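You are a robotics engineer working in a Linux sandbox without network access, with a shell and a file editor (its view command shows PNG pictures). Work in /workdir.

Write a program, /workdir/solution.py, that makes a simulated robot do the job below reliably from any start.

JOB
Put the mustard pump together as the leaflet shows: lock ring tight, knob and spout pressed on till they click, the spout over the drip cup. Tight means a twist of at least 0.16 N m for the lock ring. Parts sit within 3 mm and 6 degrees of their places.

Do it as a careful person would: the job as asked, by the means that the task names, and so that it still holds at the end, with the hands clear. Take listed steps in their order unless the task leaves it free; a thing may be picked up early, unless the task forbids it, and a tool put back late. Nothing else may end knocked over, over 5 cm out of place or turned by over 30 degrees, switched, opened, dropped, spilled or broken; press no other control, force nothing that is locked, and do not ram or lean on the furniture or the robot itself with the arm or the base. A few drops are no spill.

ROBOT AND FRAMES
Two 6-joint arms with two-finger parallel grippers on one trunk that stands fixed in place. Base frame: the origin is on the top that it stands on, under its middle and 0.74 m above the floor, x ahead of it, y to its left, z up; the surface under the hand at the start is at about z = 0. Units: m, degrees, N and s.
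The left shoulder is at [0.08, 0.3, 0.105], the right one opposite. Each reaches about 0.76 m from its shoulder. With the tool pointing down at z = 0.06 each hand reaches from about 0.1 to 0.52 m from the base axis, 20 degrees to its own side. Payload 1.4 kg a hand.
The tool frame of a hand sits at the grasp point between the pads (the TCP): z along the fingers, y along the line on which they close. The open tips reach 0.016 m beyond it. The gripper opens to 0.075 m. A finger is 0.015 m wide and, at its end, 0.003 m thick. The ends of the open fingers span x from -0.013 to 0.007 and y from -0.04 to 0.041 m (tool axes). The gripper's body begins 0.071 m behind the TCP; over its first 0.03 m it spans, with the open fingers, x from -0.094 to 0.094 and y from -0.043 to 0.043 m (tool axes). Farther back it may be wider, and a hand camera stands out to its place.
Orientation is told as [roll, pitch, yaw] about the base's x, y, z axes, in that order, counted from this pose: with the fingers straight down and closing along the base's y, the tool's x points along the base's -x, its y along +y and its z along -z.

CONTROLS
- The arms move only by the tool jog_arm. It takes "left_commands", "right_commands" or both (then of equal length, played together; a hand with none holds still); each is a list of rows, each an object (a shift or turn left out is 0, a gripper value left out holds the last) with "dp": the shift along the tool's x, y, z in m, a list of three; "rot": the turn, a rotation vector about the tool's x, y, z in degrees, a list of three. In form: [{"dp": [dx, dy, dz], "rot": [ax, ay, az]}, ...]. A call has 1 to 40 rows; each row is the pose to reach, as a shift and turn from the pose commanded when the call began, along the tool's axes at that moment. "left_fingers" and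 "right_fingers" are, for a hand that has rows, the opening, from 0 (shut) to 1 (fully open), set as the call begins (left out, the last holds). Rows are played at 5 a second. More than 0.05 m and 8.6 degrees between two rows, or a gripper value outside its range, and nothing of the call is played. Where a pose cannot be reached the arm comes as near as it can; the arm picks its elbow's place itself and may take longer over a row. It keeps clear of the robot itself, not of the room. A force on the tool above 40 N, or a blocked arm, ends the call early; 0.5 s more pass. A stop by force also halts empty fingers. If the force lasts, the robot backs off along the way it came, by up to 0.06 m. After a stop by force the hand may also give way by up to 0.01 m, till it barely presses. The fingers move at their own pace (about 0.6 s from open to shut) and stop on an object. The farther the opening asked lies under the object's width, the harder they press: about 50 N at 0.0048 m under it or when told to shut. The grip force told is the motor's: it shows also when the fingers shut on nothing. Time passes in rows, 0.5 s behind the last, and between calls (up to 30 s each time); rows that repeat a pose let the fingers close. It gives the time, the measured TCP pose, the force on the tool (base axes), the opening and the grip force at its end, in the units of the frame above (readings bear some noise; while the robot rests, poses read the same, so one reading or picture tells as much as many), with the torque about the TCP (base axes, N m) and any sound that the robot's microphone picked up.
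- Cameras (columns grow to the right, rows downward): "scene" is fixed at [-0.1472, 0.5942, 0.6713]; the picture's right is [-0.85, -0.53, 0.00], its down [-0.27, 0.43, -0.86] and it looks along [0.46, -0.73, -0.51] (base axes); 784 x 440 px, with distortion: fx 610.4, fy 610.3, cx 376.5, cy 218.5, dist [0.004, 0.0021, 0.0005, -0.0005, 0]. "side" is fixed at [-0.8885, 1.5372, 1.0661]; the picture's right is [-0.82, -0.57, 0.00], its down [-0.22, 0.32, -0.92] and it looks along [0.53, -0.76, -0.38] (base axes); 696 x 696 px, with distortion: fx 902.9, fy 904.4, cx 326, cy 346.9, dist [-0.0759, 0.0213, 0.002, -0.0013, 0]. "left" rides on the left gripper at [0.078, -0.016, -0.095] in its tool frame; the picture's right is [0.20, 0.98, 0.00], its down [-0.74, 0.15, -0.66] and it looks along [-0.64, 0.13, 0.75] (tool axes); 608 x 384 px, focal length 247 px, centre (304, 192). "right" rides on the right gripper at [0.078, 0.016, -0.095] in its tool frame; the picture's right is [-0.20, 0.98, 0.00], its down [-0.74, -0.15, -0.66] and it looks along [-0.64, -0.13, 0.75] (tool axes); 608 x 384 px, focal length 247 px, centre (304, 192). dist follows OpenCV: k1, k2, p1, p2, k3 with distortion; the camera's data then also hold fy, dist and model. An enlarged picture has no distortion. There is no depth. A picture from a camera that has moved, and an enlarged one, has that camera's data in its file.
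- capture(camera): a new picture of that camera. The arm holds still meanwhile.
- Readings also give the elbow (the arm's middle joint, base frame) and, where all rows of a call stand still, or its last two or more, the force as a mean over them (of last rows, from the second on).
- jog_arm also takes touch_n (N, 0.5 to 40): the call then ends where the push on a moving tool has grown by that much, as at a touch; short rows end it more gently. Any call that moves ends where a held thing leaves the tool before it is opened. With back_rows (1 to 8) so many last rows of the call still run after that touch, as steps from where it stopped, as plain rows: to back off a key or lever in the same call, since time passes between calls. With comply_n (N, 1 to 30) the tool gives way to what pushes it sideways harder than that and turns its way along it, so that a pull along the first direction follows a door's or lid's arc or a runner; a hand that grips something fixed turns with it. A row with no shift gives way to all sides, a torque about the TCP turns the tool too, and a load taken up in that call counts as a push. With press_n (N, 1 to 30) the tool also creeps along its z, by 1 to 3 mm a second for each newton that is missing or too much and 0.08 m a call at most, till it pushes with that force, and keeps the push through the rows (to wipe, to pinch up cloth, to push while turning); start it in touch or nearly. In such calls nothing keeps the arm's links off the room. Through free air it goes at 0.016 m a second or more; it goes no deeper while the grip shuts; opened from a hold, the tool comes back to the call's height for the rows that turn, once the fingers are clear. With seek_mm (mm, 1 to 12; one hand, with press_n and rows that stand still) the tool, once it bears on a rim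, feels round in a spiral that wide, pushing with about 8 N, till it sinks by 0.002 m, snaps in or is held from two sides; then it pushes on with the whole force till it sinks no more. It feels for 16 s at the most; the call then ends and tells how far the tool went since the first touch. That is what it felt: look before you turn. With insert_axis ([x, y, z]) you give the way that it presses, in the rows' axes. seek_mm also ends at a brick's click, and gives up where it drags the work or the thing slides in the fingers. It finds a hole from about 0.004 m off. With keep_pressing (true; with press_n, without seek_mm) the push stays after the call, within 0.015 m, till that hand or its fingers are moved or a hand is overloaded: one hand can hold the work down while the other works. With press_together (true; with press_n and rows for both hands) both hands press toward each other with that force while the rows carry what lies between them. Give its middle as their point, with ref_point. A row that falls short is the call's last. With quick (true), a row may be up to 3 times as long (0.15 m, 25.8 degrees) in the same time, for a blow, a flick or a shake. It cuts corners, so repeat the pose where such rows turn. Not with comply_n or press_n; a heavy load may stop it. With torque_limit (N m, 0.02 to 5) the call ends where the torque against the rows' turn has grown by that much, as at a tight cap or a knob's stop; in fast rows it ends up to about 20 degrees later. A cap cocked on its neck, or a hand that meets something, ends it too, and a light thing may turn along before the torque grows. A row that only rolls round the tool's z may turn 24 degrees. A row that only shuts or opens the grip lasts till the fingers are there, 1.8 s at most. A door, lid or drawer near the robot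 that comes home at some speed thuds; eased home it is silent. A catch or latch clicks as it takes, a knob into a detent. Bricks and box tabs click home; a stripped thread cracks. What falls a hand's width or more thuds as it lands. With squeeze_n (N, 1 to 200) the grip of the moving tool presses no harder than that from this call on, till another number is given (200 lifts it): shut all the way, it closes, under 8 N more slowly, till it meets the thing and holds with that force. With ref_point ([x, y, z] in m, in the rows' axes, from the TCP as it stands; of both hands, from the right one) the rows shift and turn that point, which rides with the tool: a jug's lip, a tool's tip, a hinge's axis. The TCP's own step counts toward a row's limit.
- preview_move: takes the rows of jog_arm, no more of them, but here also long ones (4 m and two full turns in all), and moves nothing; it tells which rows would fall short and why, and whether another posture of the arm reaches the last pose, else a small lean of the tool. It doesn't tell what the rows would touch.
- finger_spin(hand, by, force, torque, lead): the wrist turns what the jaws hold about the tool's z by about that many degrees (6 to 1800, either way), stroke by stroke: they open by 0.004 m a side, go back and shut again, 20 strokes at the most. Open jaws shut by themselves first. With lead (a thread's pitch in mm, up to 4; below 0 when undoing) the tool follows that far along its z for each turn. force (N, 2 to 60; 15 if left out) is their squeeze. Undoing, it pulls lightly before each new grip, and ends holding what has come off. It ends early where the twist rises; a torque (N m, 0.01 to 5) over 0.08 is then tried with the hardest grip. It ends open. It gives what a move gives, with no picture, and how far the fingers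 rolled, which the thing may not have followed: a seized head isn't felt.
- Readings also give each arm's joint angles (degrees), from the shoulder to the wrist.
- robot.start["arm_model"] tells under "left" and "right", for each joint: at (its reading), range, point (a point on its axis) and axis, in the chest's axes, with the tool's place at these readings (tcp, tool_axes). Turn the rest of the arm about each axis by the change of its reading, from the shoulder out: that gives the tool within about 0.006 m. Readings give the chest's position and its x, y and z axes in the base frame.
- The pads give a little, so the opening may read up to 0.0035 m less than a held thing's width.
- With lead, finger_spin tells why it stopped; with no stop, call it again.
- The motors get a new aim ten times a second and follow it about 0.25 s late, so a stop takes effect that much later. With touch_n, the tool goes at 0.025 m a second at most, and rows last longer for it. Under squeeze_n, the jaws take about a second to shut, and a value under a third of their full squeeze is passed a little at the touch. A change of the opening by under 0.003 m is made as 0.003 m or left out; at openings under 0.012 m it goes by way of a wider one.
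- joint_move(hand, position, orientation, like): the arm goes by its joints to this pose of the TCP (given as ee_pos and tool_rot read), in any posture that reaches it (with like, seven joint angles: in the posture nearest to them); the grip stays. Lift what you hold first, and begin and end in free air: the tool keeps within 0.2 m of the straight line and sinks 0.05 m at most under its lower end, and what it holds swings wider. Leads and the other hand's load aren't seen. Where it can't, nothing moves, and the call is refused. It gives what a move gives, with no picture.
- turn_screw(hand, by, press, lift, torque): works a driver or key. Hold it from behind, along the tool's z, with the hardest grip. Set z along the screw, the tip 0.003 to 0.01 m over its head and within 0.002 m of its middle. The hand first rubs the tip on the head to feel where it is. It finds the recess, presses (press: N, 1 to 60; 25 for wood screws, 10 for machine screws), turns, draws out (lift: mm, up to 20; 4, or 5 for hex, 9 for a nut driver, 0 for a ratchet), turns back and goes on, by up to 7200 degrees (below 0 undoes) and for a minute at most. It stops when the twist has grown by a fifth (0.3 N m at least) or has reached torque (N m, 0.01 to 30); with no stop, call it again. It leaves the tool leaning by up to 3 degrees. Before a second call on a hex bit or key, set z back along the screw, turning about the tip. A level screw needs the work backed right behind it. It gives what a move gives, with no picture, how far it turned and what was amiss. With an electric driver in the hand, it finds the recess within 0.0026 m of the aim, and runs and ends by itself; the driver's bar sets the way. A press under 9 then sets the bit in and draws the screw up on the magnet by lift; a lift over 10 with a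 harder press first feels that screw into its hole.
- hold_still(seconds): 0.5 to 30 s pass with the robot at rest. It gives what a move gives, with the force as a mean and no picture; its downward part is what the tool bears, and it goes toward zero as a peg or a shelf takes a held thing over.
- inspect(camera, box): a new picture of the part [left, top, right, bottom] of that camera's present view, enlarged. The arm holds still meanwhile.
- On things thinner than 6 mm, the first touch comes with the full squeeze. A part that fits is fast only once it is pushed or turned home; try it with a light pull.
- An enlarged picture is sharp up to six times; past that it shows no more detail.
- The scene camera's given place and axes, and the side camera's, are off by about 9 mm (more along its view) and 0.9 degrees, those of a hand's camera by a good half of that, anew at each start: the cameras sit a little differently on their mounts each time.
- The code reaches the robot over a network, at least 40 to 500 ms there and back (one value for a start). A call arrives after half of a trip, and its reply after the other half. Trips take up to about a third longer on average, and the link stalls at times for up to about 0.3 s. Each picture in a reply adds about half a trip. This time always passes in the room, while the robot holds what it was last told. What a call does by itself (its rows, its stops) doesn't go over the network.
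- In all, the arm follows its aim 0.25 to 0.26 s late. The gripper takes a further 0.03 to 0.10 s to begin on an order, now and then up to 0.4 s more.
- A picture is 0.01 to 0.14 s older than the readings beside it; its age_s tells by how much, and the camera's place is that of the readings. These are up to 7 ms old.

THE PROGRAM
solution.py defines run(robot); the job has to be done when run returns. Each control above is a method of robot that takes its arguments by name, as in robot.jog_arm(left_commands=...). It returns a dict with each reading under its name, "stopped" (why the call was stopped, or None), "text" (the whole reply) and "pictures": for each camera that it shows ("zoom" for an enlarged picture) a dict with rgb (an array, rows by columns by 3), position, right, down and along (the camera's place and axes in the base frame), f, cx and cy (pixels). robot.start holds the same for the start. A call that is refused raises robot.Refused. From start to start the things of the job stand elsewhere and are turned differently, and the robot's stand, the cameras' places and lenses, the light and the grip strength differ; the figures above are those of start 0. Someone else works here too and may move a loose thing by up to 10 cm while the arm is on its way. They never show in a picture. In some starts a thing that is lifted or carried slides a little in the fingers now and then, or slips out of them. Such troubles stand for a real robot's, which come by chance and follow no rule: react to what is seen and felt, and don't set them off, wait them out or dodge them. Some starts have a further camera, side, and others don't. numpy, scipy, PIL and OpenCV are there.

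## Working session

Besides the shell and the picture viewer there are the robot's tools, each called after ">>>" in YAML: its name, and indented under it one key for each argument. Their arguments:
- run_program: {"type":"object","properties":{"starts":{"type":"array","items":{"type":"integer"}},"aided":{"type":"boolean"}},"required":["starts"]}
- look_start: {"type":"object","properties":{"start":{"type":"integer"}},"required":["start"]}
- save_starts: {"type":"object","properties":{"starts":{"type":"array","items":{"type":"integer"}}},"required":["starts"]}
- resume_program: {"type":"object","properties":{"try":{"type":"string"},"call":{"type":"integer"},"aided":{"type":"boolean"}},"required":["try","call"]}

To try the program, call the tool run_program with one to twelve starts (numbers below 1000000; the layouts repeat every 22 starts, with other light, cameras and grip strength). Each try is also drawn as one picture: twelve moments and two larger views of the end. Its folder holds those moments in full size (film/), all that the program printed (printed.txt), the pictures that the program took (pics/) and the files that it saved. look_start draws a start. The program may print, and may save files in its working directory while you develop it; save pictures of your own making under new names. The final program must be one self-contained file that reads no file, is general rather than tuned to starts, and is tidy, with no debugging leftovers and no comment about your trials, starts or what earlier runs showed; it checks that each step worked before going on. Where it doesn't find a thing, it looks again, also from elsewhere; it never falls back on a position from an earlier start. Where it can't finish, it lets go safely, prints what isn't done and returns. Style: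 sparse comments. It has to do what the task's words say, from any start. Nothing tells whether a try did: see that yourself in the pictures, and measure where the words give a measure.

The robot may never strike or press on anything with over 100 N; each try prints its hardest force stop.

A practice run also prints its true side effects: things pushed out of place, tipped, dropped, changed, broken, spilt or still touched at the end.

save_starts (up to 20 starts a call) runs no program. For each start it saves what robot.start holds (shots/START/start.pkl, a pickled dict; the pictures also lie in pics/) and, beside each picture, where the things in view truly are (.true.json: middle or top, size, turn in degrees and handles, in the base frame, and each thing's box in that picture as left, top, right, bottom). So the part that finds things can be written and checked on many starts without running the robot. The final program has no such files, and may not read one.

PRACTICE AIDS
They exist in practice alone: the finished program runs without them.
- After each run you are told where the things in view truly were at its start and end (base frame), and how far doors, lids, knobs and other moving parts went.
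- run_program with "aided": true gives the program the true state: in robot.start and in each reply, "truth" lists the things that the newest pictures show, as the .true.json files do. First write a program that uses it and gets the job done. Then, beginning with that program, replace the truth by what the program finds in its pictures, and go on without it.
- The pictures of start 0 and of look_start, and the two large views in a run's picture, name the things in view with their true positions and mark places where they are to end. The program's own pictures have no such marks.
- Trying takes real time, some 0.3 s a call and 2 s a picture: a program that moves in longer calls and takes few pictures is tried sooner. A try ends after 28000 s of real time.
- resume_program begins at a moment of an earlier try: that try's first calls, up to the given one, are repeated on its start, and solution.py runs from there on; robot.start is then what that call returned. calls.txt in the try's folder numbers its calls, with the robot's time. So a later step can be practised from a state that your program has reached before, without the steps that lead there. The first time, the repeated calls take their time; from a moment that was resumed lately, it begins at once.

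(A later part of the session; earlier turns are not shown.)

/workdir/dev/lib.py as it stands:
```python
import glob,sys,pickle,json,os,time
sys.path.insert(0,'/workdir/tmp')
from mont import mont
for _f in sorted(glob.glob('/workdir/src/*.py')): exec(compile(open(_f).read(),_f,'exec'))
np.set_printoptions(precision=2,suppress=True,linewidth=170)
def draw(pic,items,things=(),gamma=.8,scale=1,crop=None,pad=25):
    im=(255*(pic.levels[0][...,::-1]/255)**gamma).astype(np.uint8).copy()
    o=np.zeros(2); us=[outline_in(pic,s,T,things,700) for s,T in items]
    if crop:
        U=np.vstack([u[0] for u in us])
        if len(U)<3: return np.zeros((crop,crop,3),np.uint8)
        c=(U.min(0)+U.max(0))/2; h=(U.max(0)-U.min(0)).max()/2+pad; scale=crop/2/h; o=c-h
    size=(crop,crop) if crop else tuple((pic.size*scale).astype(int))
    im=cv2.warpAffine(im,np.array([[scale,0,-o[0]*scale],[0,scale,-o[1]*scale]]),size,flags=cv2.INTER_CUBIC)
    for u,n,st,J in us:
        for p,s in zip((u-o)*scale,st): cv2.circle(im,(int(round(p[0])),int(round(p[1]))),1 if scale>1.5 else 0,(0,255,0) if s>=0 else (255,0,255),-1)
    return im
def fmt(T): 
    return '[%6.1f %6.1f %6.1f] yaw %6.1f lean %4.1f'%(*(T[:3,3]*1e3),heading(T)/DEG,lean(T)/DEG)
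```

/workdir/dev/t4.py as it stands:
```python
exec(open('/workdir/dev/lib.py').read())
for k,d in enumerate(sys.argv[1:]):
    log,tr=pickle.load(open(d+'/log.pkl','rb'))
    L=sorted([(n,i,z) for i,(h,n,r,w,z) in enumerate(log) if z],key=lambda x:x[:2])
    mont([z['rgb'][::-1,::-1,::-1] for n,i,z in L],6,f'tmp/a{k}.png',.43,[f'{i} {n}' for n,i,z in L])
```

```bash
cd /workdir; python3 dev/t4.py runs/011_start4 runs/011_start8; ls -la --time-style=full-iso runs/011_start4/{solution.py,log.pkl} runs/011_start8/{solution.py,log.pkl}; ls -l --time-style=full-iso runs/011_start*/pics/000_left.png
```

```text
-rw-r--r-- 1 agent agent 46045477 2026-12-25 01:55:45.620734741 +0000 runs/011_start4/log.pkl
-rw-r--r-- 1 agent agent     3848 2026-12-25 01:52:32.023896464 +0000 runs/011_start4/solution.py
-rw-r--r-- 1 agent agent 50263101 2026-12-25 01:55:57.312735168 +0000 runs/011_start8/log.pkl
-rw-r--r-- 1 agent agent     3848 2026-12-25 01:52:27.651460175 +0000 runs/011_start8/solution.py
-rw-r--r-- 1 agent agent 300206 1970-01-01 00:00:00.000000000 +0000 runs/011_start4/pics/000_left.png
-rw-r--r-- 1 agent agent 367176 1970-01-01 00:00:00.000000000 +0000 runs/011_start8/pics/000_left.png
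```

View /workdir/tmp/a1.png

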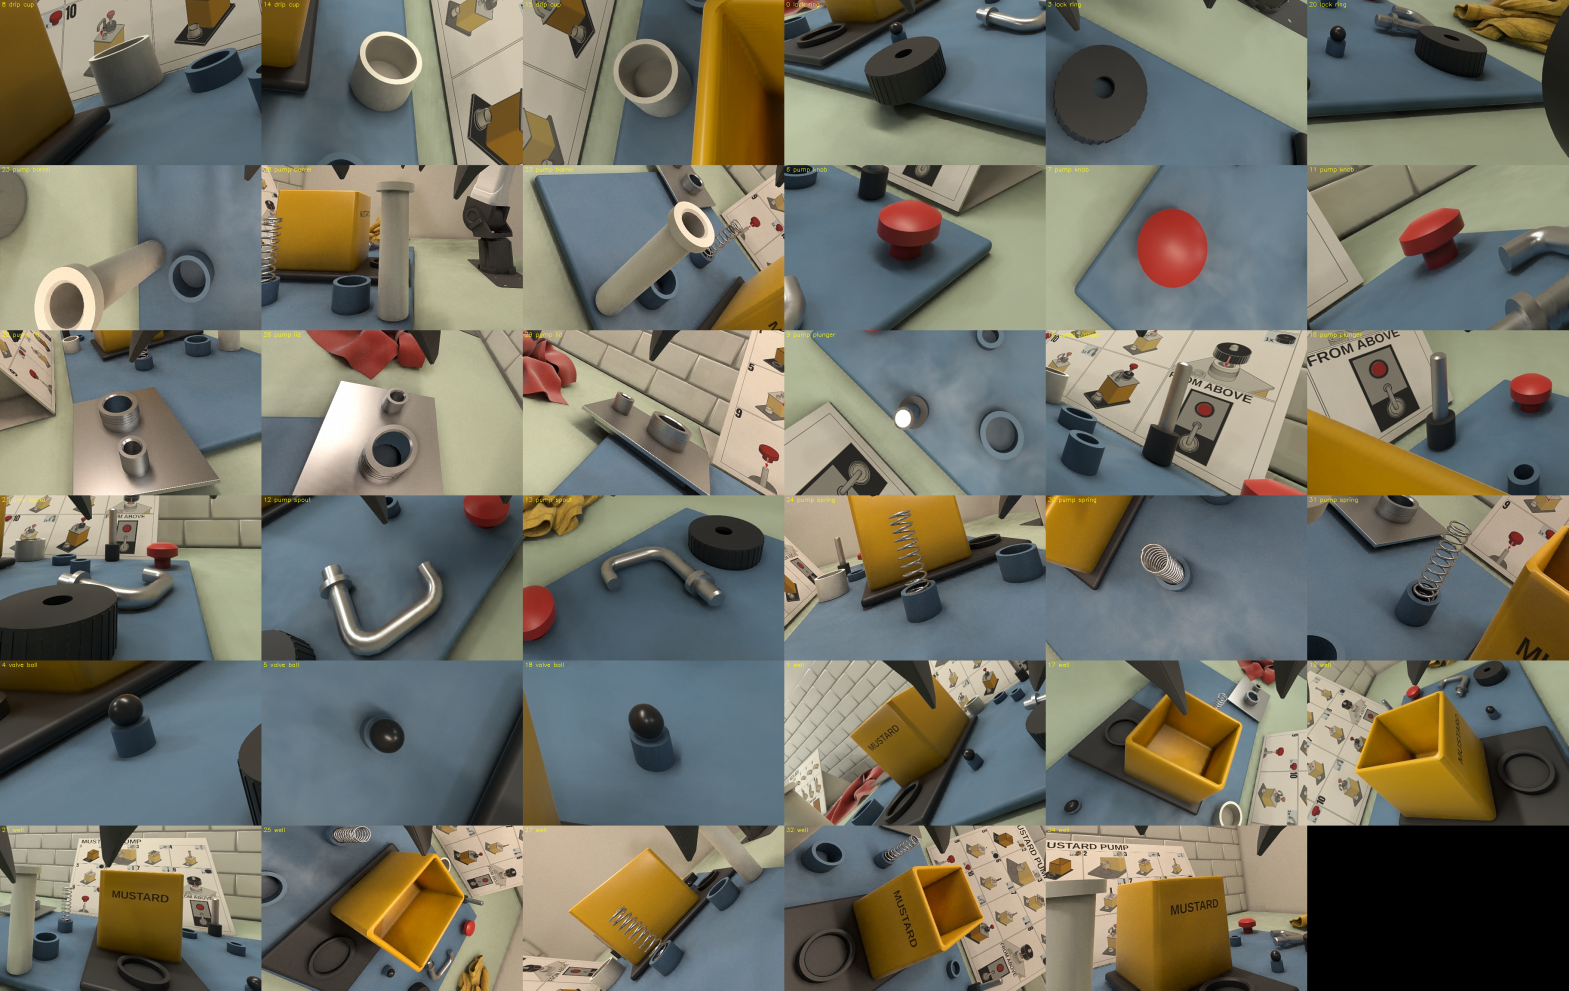

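```bash
cd /workdir && ls -la . src dev runs | head -100 && wc -l src/*.py dev/*.py
```

```text
.:
total 44
drwxr-xr-x  9 agent agent 4096 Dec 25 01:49 .
drwxr-xr-x 22 root  root  4096 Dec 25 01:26 ..
drwxr-xr-x  3 agent agent 4096 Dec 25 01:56 dev
drwxr-xr-x  2 agent agent 4096 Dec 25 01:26 pics
drwxr-xr-x 12 agent agent 4096 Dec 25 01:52 runs
drwxr-xr-x 22 agent agent 4096 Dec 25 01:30 shots
-rw-r--r--  1 agent agent 3848 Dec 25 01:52 solution.py
drwxr-xr-x  2 agent agent 4096 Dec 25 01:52 src
drwxr-xr-x  3 agent agent 4096 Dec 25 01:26 start0
drwxr-xr-x  3 agent agent 4096 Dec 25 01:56 tmp

dev:
total 48
drwxr-xr-x 3 agent agent 4096 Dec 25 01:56 .
drwxr-xr-x 9 agent agent 4096 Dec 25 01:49 ..
drwxr-xr-x 2 agent agent 4096 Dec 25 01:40 __pycache__
-rw-r--r-- 1 agent agent 1875 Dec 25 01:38 fitk.py
-rw-r--r-- 1 agent agent 2528 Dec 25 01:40 k0.py
-rw-r--r-- 1 agent agent  727 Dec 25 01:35 kin0.py
-rw-r--r-- 1 agent agent 1138 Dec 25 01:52 lib.py
-rw-r--r-- 1 agent agent 3934 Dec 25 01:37 sfm.py
-rw-r--r-- 1 agent agent  773 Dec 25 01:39 t1.py
-rw-r--r-- 1 agent agent 1152 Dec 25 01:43 t2.py
-rw-r--r-- 1 agent agent 1255 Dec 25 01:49 t3.py
-rw-r--r-- 1 agent agent  311 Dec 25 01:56 t4.py

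runs:
total 48
drwxr-xr-x 12 agent agent 4096 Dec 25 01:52 .
drwxr-xr-x  9 agent agent 4096 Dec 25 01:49 ..
drwxr-xr-x  3 agent agent 4096 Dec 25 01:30 002_start1
drwxr-xr-x  4 agent agent 4096 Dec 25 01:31 004_start19
drwxr-xr-x  4 agent agent 4096 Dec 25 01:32 005_start19
drwxr-xr-x  4 agent agent 4096 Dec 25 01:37 006_start14
drwxr-xr-x  4 agent agent 4096 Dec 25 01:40 007_start14
drwxr-xr-x  4 agent agent 4096 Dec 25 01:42 008_start3
drwxr-xr-x  4 agent agent 4096 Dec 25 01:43 009_start3
drwxr-xr-x  4 agent agent 4096 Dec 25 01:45 010_start3
drwxr-xr-x  4 agent agent 4096 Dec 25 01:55 011_start4
drwxr-xr-x  4 agent agent 4096 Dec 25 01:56 011_start8

src:
total 40
drwxr-xr-x 2 agent agent  4096 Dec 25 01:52 .
drwxr-xr-x 9 agent agent  4096 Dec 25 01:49 ..
-rw-r--r-- 1 agent agent 10173 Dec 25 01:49 a_geom.py
-rw-r--r-- 1 agent agent   526 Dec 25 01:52 b_parts.py
-rw-r--r-- 1 agent agent  3089 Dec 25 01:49 c_arm.py
-rw-r--r-- 1 agent agent  2556 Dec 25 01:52 d_hand.py
-rw-r--r-- 1 agent agent  7832 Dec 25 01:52 e_see.py
  242 src/a_geom.py
   19 src/b_parts.py
   64 src/c_arm.py
   58 src/d_hand.py
  159 src/e_see.py
   33 dev/fitk.py
   48 dev/k0.py
   18 dev/kin0.py
   19 dev/lib.py
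   75 dev/sfm.py
   17 dev/t1.py
   21 dev/t2.py
   21 dev/t3.py
    5 dev/t4.py
  799 total
```

```bash
cd /workdir && cat src/a_geom.py src/b_parts.py src/c_arm.py src/d_hand.py
```

```text
"""Puts the mustard pump together: cup, lid, barrel, ball, spring, plunger, lock ring, knob, spout.

The cameras and the arms' joints are calibrated on the drying board and the well. The parts are
found by colour and fitted by their outlines. Grips and paths are planned against a model of the room.
"""
import cv2
import numpy as np
from scipy.ndimage import gaussian_filter1d, maximum_filter, maximum_filter1d
from scipy.optimize import least_squares
from scipy.spatial import ConvexHull
from scipy.spatial.transform import Rotation

MM = 1e-3
DEG = np.pi / 180
EX, EY, EZ = np.eye(3)


class Failed(Exception):
    """A step did not work."""


# ---------------------------------------------------------------- poses

def unit(v):
    return v / (np.linalg.norm(v, axis=-1, keepdims=True) + 1e-12)


def length(v):
    return np.linalg.norm(v, axis=-1)


def pose(R=np.eye(3), p=(0, 0, 0)):
    R, p = np.asarray(R), np.asarray(p)
    T = np.zeros(np.broadcast_shapes(R.shape[:-2], p.shape[:-1]) + (4, 4))
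    T[..., :3, :3], T[..., :3, 3], T[..., 3, 3] = R, p, 1
    return T


def shift(p):
    return pose(p=p)


def turn(axis, angle):
    K = np.cross(np.eye(3), np.asarray(axis, float))
    a = np.asarray(angle, float)[..., None, None]
    return pose(np.eye(3) + np.sin(a) * K + (1 - np.cos(a)) * K @ K)


def inv(T):
    R = np.swapaxes(T[..., :3, :3], -1, -2)
    return pose(R, -(R @ T[..., :3, 3:])[..., 0])


def apply(T, X):
    return X @ np.swapaxes(T[..., :3, :3], -1, -2) + T[..., None, :3, 3]


def twist(v):
    return pose(Rotation.from_rotvec(np.array(v[3:], float)).as_matrix(), v[:3])


def untwist(T):
    return np.r_[T[:3, 3], Rotation.from_matrix(T[:3, :3]).as_rotvec()]


def adjoint(T):
    R = T[:3, :3]
    return np.block([[R, np.cross(np.eye(3), T[:3, 3]) @ R], [np.zeros((3, 3)), R]])


def about(point, T):
    return shift(point) @ T @ shift(-np.asarray(point))


def swing(a, b):
    """The least rotation that takes direction a to direction b."""
    axis = np.cross(a, b)
    return turn(unit(axis) if length(axis) > 1e-9 else EX, np.arctan2(length(axis), a @ b))


def lean(T):
    return np.arccos(np.clip(T[..., 2, 2], -1, 1))


def heading(T):
    return np.arctan2(T[..., 1, 0] - T[..., 0, 1], T[..., 0, 0] + T[..., 1, 1])


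def wrap(a):
    return (a + np.pi) % (2 * np.pi) - np.pi


def spread(mm, deg, frame=np.eye(4)):
    """Covariance of a pose in its own axes, from deviations along the axes in which it is `frame`."""
    s = np.r_[np.ones(3) * mm * MM, np.ones(3) * deg * DEG]
    A = np.kron(np.eye(2), frame[:3, :3].T)
    return A @ np.diag(s ** 2) @ A.T


# ---------------------------------------------------------------- shapes

class Shape:
    """A rigid thing made of tubes and convex blocks, with its edges. Sizes are given in mm."""

    def __init__(self):
        self.tubes, self.blocks, self.rims, self.corners = [], [], [], []

    def rim(self, stuff, centre, tangent, radius, middle, half_arc, crease):
        """Samples of a rounded edge whose normals lie within half_arc of middle."""
        one = np.ones((len(centre), 1))
        self.rims.append(np.hstack([centre, tangent * one, middle * one,
                                    one * [radius, np.cos(half_arc), crease, STUFFS.index(stuff)]]))

    def tube(self, stuff, r, z0, z1, bore=0, at=(0, 0, 0), axis=EZ, bevel=(0.4, 0.4), creases="", ends="bt"):
        T = shift(np.array(at) * MM) @ swing(EZ, unit(np.array(axis, float)))
        r, z0, z1, bore, low, high = np.array([r, z0, z1, bore, *bevel]) * MM
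        self.tubes.append((inv(T), r, z0, z1, bore, max(low, high), stuff))
        self.corners.append(apply(T, np.array([[x, y, z] for x in (-r, r) for y in (-r, r) for z in (z0, z1)])))
        R = T[:3, :3]
        a = np.linspace(0, 2 * np.pi, int(np.clip(r / MM * 3, 24, 64)), endpoint=False)
        out, along = np.c_[np.cos(a), np.sin(a), 0 * a], np.c_[-np.sin(a), np.cos(a), 0 * a]
        for end, z, up, b in (("b", z0, -1, low), ("t", z1, 1, high)):
            if end in ends:
                self.rim(stuff, apply(T, out * (r - b) + EZ * (z - up * b)), along @ R.T, b,
                         unit(out + up * EZ) @ R.T, np.pi / 4, end in creases)
                if bore:
                    b = 0.4 * MM
                    self.rim(stuff, apply(T, out * (bore + b) + EZ * (z - up * b)), along @ R.T, b,
                             unit(up * EZ - out) @ R.T, np.pi / 4, end.upper() in creases)
        n = int((z1 - z0 - low - high) / (2 * MM) + 0.5)
        if n > 0:
            z = np.linspace(z0 + low, z1 - high, 2 * n + 1)[1::2]
            self.rim(stuff, apply(T, np.outer(z, EZ)), R[:, 2], r, R[:, 0], np.pi, False)
        return self

    def block(self, stuff, points):
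        points = np.array(points, float) * MM
        planes = np.unique(ConvexHull(points).equations.round(7), axis=0)
        self.blocks.append((planes, 0.0, stuff))
        self.corners.append(points)
        return self

    def box(self, stuff, lo, hi, bevel=0.4, upright=None, creases=False, step=3, edges=True, solid=True):
        """upright is the radius of the four standing edges, where it differs from bevel."""
        lo, hi, b = np.array(lo) * MM, np.array(hi) * MM, bevel * MM
        u = b if upright is None else upright * MM
        if solid:
            self.blocks.append((np.vstack([np.c_[np.eye(3), -hi], np.c_[-np.eye(3), lo]]), max(b, u), stuff))
            self.corners.append(np.array([lo, hi]))
        for k in range(3 if edges else 0):
            rho, gap = (u, b) if k == 2 else (b, u)
            n = max(int((hi[k] - lo[k] - 2 * gap) / (step * MM)), 1)
            for si in (-1, 1):
                for sj in (-1, 1):
                    side = np.insert([si, sj], k, 0)
                    c = np.tile((lo + hi) / 2 + side * ((hi - lo) / 2 - rho), (n, 1))
                    c[:, k] = np.linspace(lo[k] + gap, hi[k] - gap, 2 * n + 1)[1::2]
                    self.rim(stuff, c, np.eye(3)[k], rho, unit(side), np.pi / 4, creases)
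        return self

    def done(self):
        corners = np.vstack(self.corners)
        self.lo, self.hi = corners.min(0), corners.max(0)
        self.centre, self.radius = (self.lo + self.hi) / 2, length(self.hi - self.lo) / 2
        self.edges = np.vstack(self.rims) if self.rims else np.zeros((0, 13))
        return self

    def distances(self, X):
        for T, r, z0, z1, bore, bevel, stuff in self.tubes:
            Y = X @ T[:3, :3].T + T[:3, 3]
            rho = np.hypot(Y[..., 0], Y[..., 1])
            a = np.maximum(rho - r, bore - rho) if bore else rho - r
            b = np.maximum(z0 - Y[..., 2], Y[..., 2] - z1)
            yield stuff, np.hypot(np.maximum(a, 0), np.maximum(b, 0)) + np.minimum(np.maximum(a, b), 0)
        for planes, bevel, stuff in self.blocks:
            d = X @ planes[:, :3].T + planes[:, 3]
            yield stuff, (length(np.maximum(d, 0)) + np.minimum(d.max(-1), 0) if bevel else d.max(-1))

    def distance(self, X):
        return np.min([d for stuff, d in self.distances(X)], axis=0)

    def hides(self, X, eye, grow=0.0):
        """Whether the shape lies between each point of X and the eye."""
        hidden = np.zeros(len(X), bool)
        ray = eye - X
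        t = np.clip(((self.centre - X) * ray).sum(1) / (ray * ray).sum(1), 0, 1)
        near = length(X + t[:, None] * ray - self.centre) < self.radius + grow
        if not near.any():
            return hidden
        X, ray = X[near], ray[near]
        hit = np.zeros(len(X), bool)
        for planes, bevel, stuff in self.blocks:
            d = planes[:, :3] @ X.T + planes[:, 3:] + 0.3 * bevel + 0.2 * MM - grow
            rate = planes[:, :3] @ ray.T + 1e-12
            t = -d / rate
            hit |= np.where(rate < 0, t, 0).max(0).clip(0) < np.where(rate > 0, t, 1).min(0).clip(None, 1)
        for T, r, z0, z1, bore, bevel, stuff in self.tubes:
            Y, v, m = apply(T, X), ray @ T[:3, :3].T + 1e-12, 0.3 * bevel + 0.2 * MM - grow
            ta, tb = (z0 + m - Y[:, 2]) / v[:, 2], (z1 - m - Y[:, 2]) / v[:, 2]
            vv = v[:, 0] ** 2 + v[:, 1] ** 2
            mid = -(Y[:, 0] * v[:, 0] + Y[:, 1] * v[:, 1]) / vv
            miss = Y[:, 0] ** 2 + Y[:, 1] ** 2 - mid ** 2 * vv
            half = np.sqrt(np.maximum((r - m) ** 2 - miss, 0) / vv)
            t0 = np.maximum(np.minimum(ta, tb), mid - half).clip(0)
            t1 = np.minimum(np.maximum(ta, tb), mid + half).clip(None, 1)
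            inner = np.sqrt(np.maximum((bore + m) ** 2 - miss, 0) / vv) if bore else 0
            hit |= (t0 < t1) & ((t0 < mid - inner) | (t1 > mid + inner))
        hidden[near] = hit
        return hidden

    def outline(self, eye, most=400):
        """Points of the visible outline and creases, with their outward directions and their stuff."""
        E = self.edges
        c, t, m, rho, arc = E[:, :3], E[:, 3:6], E[:, 6:9], E[:, 9:10], E[:, 10]
        v = eye - c
        v -= t * (v * t).sum(1, keepdims=True)
        s = np.minimum(rho / (length(v)[:, None] + 1e-9), 0.9)
        v = unit(v)
        side = np.cross(t, v)
        found = []
        for sign in (1, -1):
            n = sign * side * np.sqrt(1 - s * s) + v * s
            found.append(np.c_[c + rho * n, n, E[:, 12]][(n * m).sum(1) >= arc - 1e-9])
        crease = (E[:, 11] > 0) & ((m * v).sum(1) > 0.78)
        found.append(np.c_[c + rho * m, side, -np.ones(len(c))][crease])
        P = np.vstack(found)
        if len(P) > most:
            P = P[np.linspace(0, len(P) - 1, most).astype(int)]
        P = P[~self.hides(P[:, :3] + 0.3 * MM * P[:, 3:6] * (P[:, 6:] >= 0), eye)]
        return P[:, :3], P[:, 3:6], P[:, 6].astype(int)


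def clearance(things, X, radius, limit=0.05):
    """For each set of balls X[k], the least gap to the things, which are (shape, pose) pairs."""
    gap = np.full(X.shape[:-1], limit)
    reach = np.broadcast_to(radius, gap.shape)
    for shape, T in things:
        Y = (X - T[:3, 3]) @ T[:3, :3]
        near = (np.maximum(shape.lo - Y, Y - shape.hi).max(-1) < reach + limit)
        if near.any():
            gap[near] = np.minimum(gap[near], shape.distance(Y[near]) - reach[near])
    return gap.min(-1)


# ---------------------------------------------------------------- the things

STUFFS = ["white", "black", "red", "yellow", "blue", "steel", "other"]


def make_board():
    s = Shape().box("blue", (-150, -300, 0), (150, 300, 12), bevel=2, upright=4, step=8)
    return s.done()


def make_well():
    s = Shape().box("yellow", (-67, -57, 8), (67, 57, 130), bevel=2, upright=6, step=4)
    s.box("black", (-145, -65, 0), (75, 65, 8), bevel=2, upright=4, step=5)
    return s.done()


BOARD, WELL = make_board(), make_well()


# ---------------------------------------------------------------- the arms

SIDE = {"left": 1, "right": -1}
DOWN = pose(np.diag([-1.0, 1, -1]))
UPPER_ARM, FOREARM, ELBOW_KINK = 0.264, np.hypot(0.245, 0.06), np.arctan2(0.06, 0.245)
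WRIST = np.array([-0.044, 0, -0.1662])
LIMITS = np.array([[-148, -88, 2, -88, 2, -118], [173, 118, 175, 88, 178, 118]]) * DEG


def links(hand, q):
    """The frames at the shoulder, the elbow, the two wrist joints and the tool."""
    s, q = SIDE[hand], np.moveaxis(q, -1, 0)
    shoulder = shift([0.06, 0.3 * s, 0.105]) @ turn(EZ, -s * q[0]) @ shift([0.02, 0, 0]) @ turn(EY, q[1])
    elbow = shoulder @ shift([0, 0, UPPER_ARM]) @ turn(EY, q[2] - np.pi / 2)
    pitch = elbow @ shift([0.245, 0, 0.06]) @ turn(EY, q[3] - np.pi / 2)
    yaw = pitch @ shift([0, 0, -0.074]) @ turn(EX, s * (q[4] - np.pi / 2))
    return shoulder, elbow, pitch, yaw, yaw @ turn(EZ, s * q[5]) @ DOWN @ shift(-WRIST)


def forward(hand, q):
    return links(hand, q)[-1]


def inverse(hand, T):
    """Joint angles for tool poses, and how much reach is left."""
    s = SIDE[hand]
    x, y, z = (T[..., :3, k] for k in range(3))
    W = T[..., :3, :3] @ WRIST + T[..., :3, 3] - [0.06, 0.3 * s, 0.105]
    az = np.arctan2(W[..., 1], W[..., 0])
    c, n = np.cos(az), np.sin(az)
    tilt = np.arctan2(z[..., 0] * c + z[..., 1] * n, -z[..., 2])
    axis = np.stack([c * np.cos(tilt), n * np.cos(tilt), np.sin(tilt)], -1)
    r = np.hypot(W[..., 0], W[..., 1]) - 0.02 - 0.074 * np.sin(tilt)
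    h = W[..., 2] + 0.074 * np.cos(tilt)
    d = np.hypot(r, h)
    q1 = np.arctan2(r, h) - np.arccos(np.clip((UPPER_ARM ** 2 + d * d - FOREARM ** 2) / (2 * UPPER_ARM * d), -1, 1))
    q2 = np.arccos(np.clip((d * d - UPPER_ARM ** 2 - FOREARM ** 2) / (2 * UPPER_ARM * FOREARM), -1, 1)) + ELBOW_KINK
    q4 = np.pi / 2 + s * np.arcsin(np.clip(z[..., 1] * c - z[..., 0] * n, -1, 1))
    q5 = s * np.arctan2(-(y * axis).sum(-1), -(x * axis).sum(-1))
    return np.stack([-s * az, q1, q2, np.pi - tilt - q1 - q2, q4, q5], -1), UPPER_ARM + FOREARM - d


def jacobian(hand, q, point):
    """How a point of the tool and the tool's axes move with each joint, in base axes."""
    T = forward(hand, q + np.vstack([np.zeros(6), np.eye(6) * 1e-5]))
    X = T[:, :3, :3] @ point + T[:, :3, 3]
    w = Rotation.from_matrix(T[1:, :3, :3] @ T[0, :3, :3].T).as_rotvec()
    return np.hstack([X[1:] - X[0], w]).T / 1e-5


def weight_torques(hand, q):
    """The arm's own weight about each joint."""
    shoulder, elbow, pitch, yaw, tool = links(hand, q)
    masses = [(1.3, shoulder, [0, 0, 0.13]), (1.0, elbow, [0.12, 0, 0.03]), (0.45, pitch, [0, 0, -0.04]),
              (0.4, yaw, [0, 0, 0]), (0.7, tool, [-0.035, 0, -0.1])]
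    s = SIDE[hand]
    joints = [(shoulder, EY), (elbow, EY), (pitch, EY), (yaw, s * EX)]
    out = np.zeros(np.shape(q))
    for k, (F, axis) in enumerate(joints):
        moment = sum(m * (G[..., :3, :3] @ c + G[..., :3, 3] - F[..., :3, 3]) for m, G, c in masses[k:])
        out[..., k + 1] = (np.cross(moment, -9.81 * EZ) * (F[..., :3, :3] @ axis)).sum(-1)
    return out


FINGER_SIDE = np.array([(6, 16), (-7, 16), (-11, 13), (-50, -36), (-70, -53), (-95, -62), (-95, -70), (6, -70)], float)


def finger_thickness(z):
    return np.interp(z, [-70, -62, 2, 16], [30, 22, 5, 3])


def make_finger(side):
    s = Shape()
    for part in ([(6, 16), (-7, 16), (-11, 13), (-20, 2), (6, 2)], [(6, 2), (-20, 2), (-70, -62), (6, -62)],
                 [(6, -58), (-95, -58), (-95, -72), (6, -72)]):
        s.block("other", [(x, side * y, z) for x, z in part for y in (0, finger_thickness(z))])
    return s.done()


def finger_points():
    """Points on one finger: x, y from its pad, z, and the room that each should keep."""
    out = []
    for z in (16, 12, 7, 2, -4, -11, -19, -28, -38, -48, -58, -66):
        back = np.interp(z, FINGER_SIDE[5::-1, 1], FINGER_SIDE[5::-1, 0])
        for x in np.linspace(6, back, int((6 - back) / (6 + (16 - z) * 0.14)) + 2):
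            out += [(x, y, z, 0.6 + (16 - z) * 0.05) for y in (0, finger_thickness(z))]
    return np.array(out) * MM


FINGERS = {side: make_finger(side) for side in (1, -1)}
FINGER_POINTS = finger_points()
PALM = Shape().box("other", (-95, -46, -92), (7, 46, -66), edges=False).done()
BODY_BALLS = np.array(
    [(x, y, -79, 18) for x in (-84, -58, -32, -6) for y in (-33, -11, 11, 33)]
    + [(-82, 0, -102, 22)] + [(-44, 0, z, 38) for z in (-110, -140, -170)]
    + [(x, 0, -119 + 0.1 * x, 14) for x in (0, 20, 40, 60)] + [(85, 0, -105, 24)], float) * MM
BASES = [(Shape().box("other", (-50, -100, 0), (50, 100, 15), edges=False).tube("other", 55, 0, 140, ends="").done(),
          shift([0.06, 0.3 * s, 0])) for s in (1, -1)]
MAST = Shape().tube("other", 52, 0, 70, ends="").tube("other", 35, 0, 700, axis=(-0.3, 0, 1), ends="").done()
TABLE = Shape().box("other", (-500, -1500, -100), (1200, 1500, 0), edges=False).done()


def finger_balls(gap):
    P = np.vstack([FINGER_POINTS + [0, gap / 2, 0, 0]] * 2)
    P[len(FINGER_POINTS):, 1] *= -1
    return P


def hand_balls(hand, gap):
    body = BODY_BALLS.copy()
    body[-5:, 1] = -SIDE[hand] * np.linspace(0.004, 0.017, 5)
    return np.vstack([finger_balls(gap), body])


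def arm_balls(hand, q):
    shoulder, elbow, pitch, yaw, tool = links(hand, q)
    X = [apply(shoulder, np.array([[0, 0, z] for z in (0.14, 0.2, 0.26)])),
         apply(elbow, np.array([[x, 0, 0.06] for x in (0.03, 0.09, 0.15, 0.2)])),
         apply(pitch, np.array([[0, 0, 0], [0.05, 0, -0.074], [0.075, 0, -0.074]]))]
    return np.concatenate(X, -2), np.array([0.05, 0.055, 0.06, 0.06, 0.05, 0.045, 0.045, 0.052, 0.045, 0.045])
```

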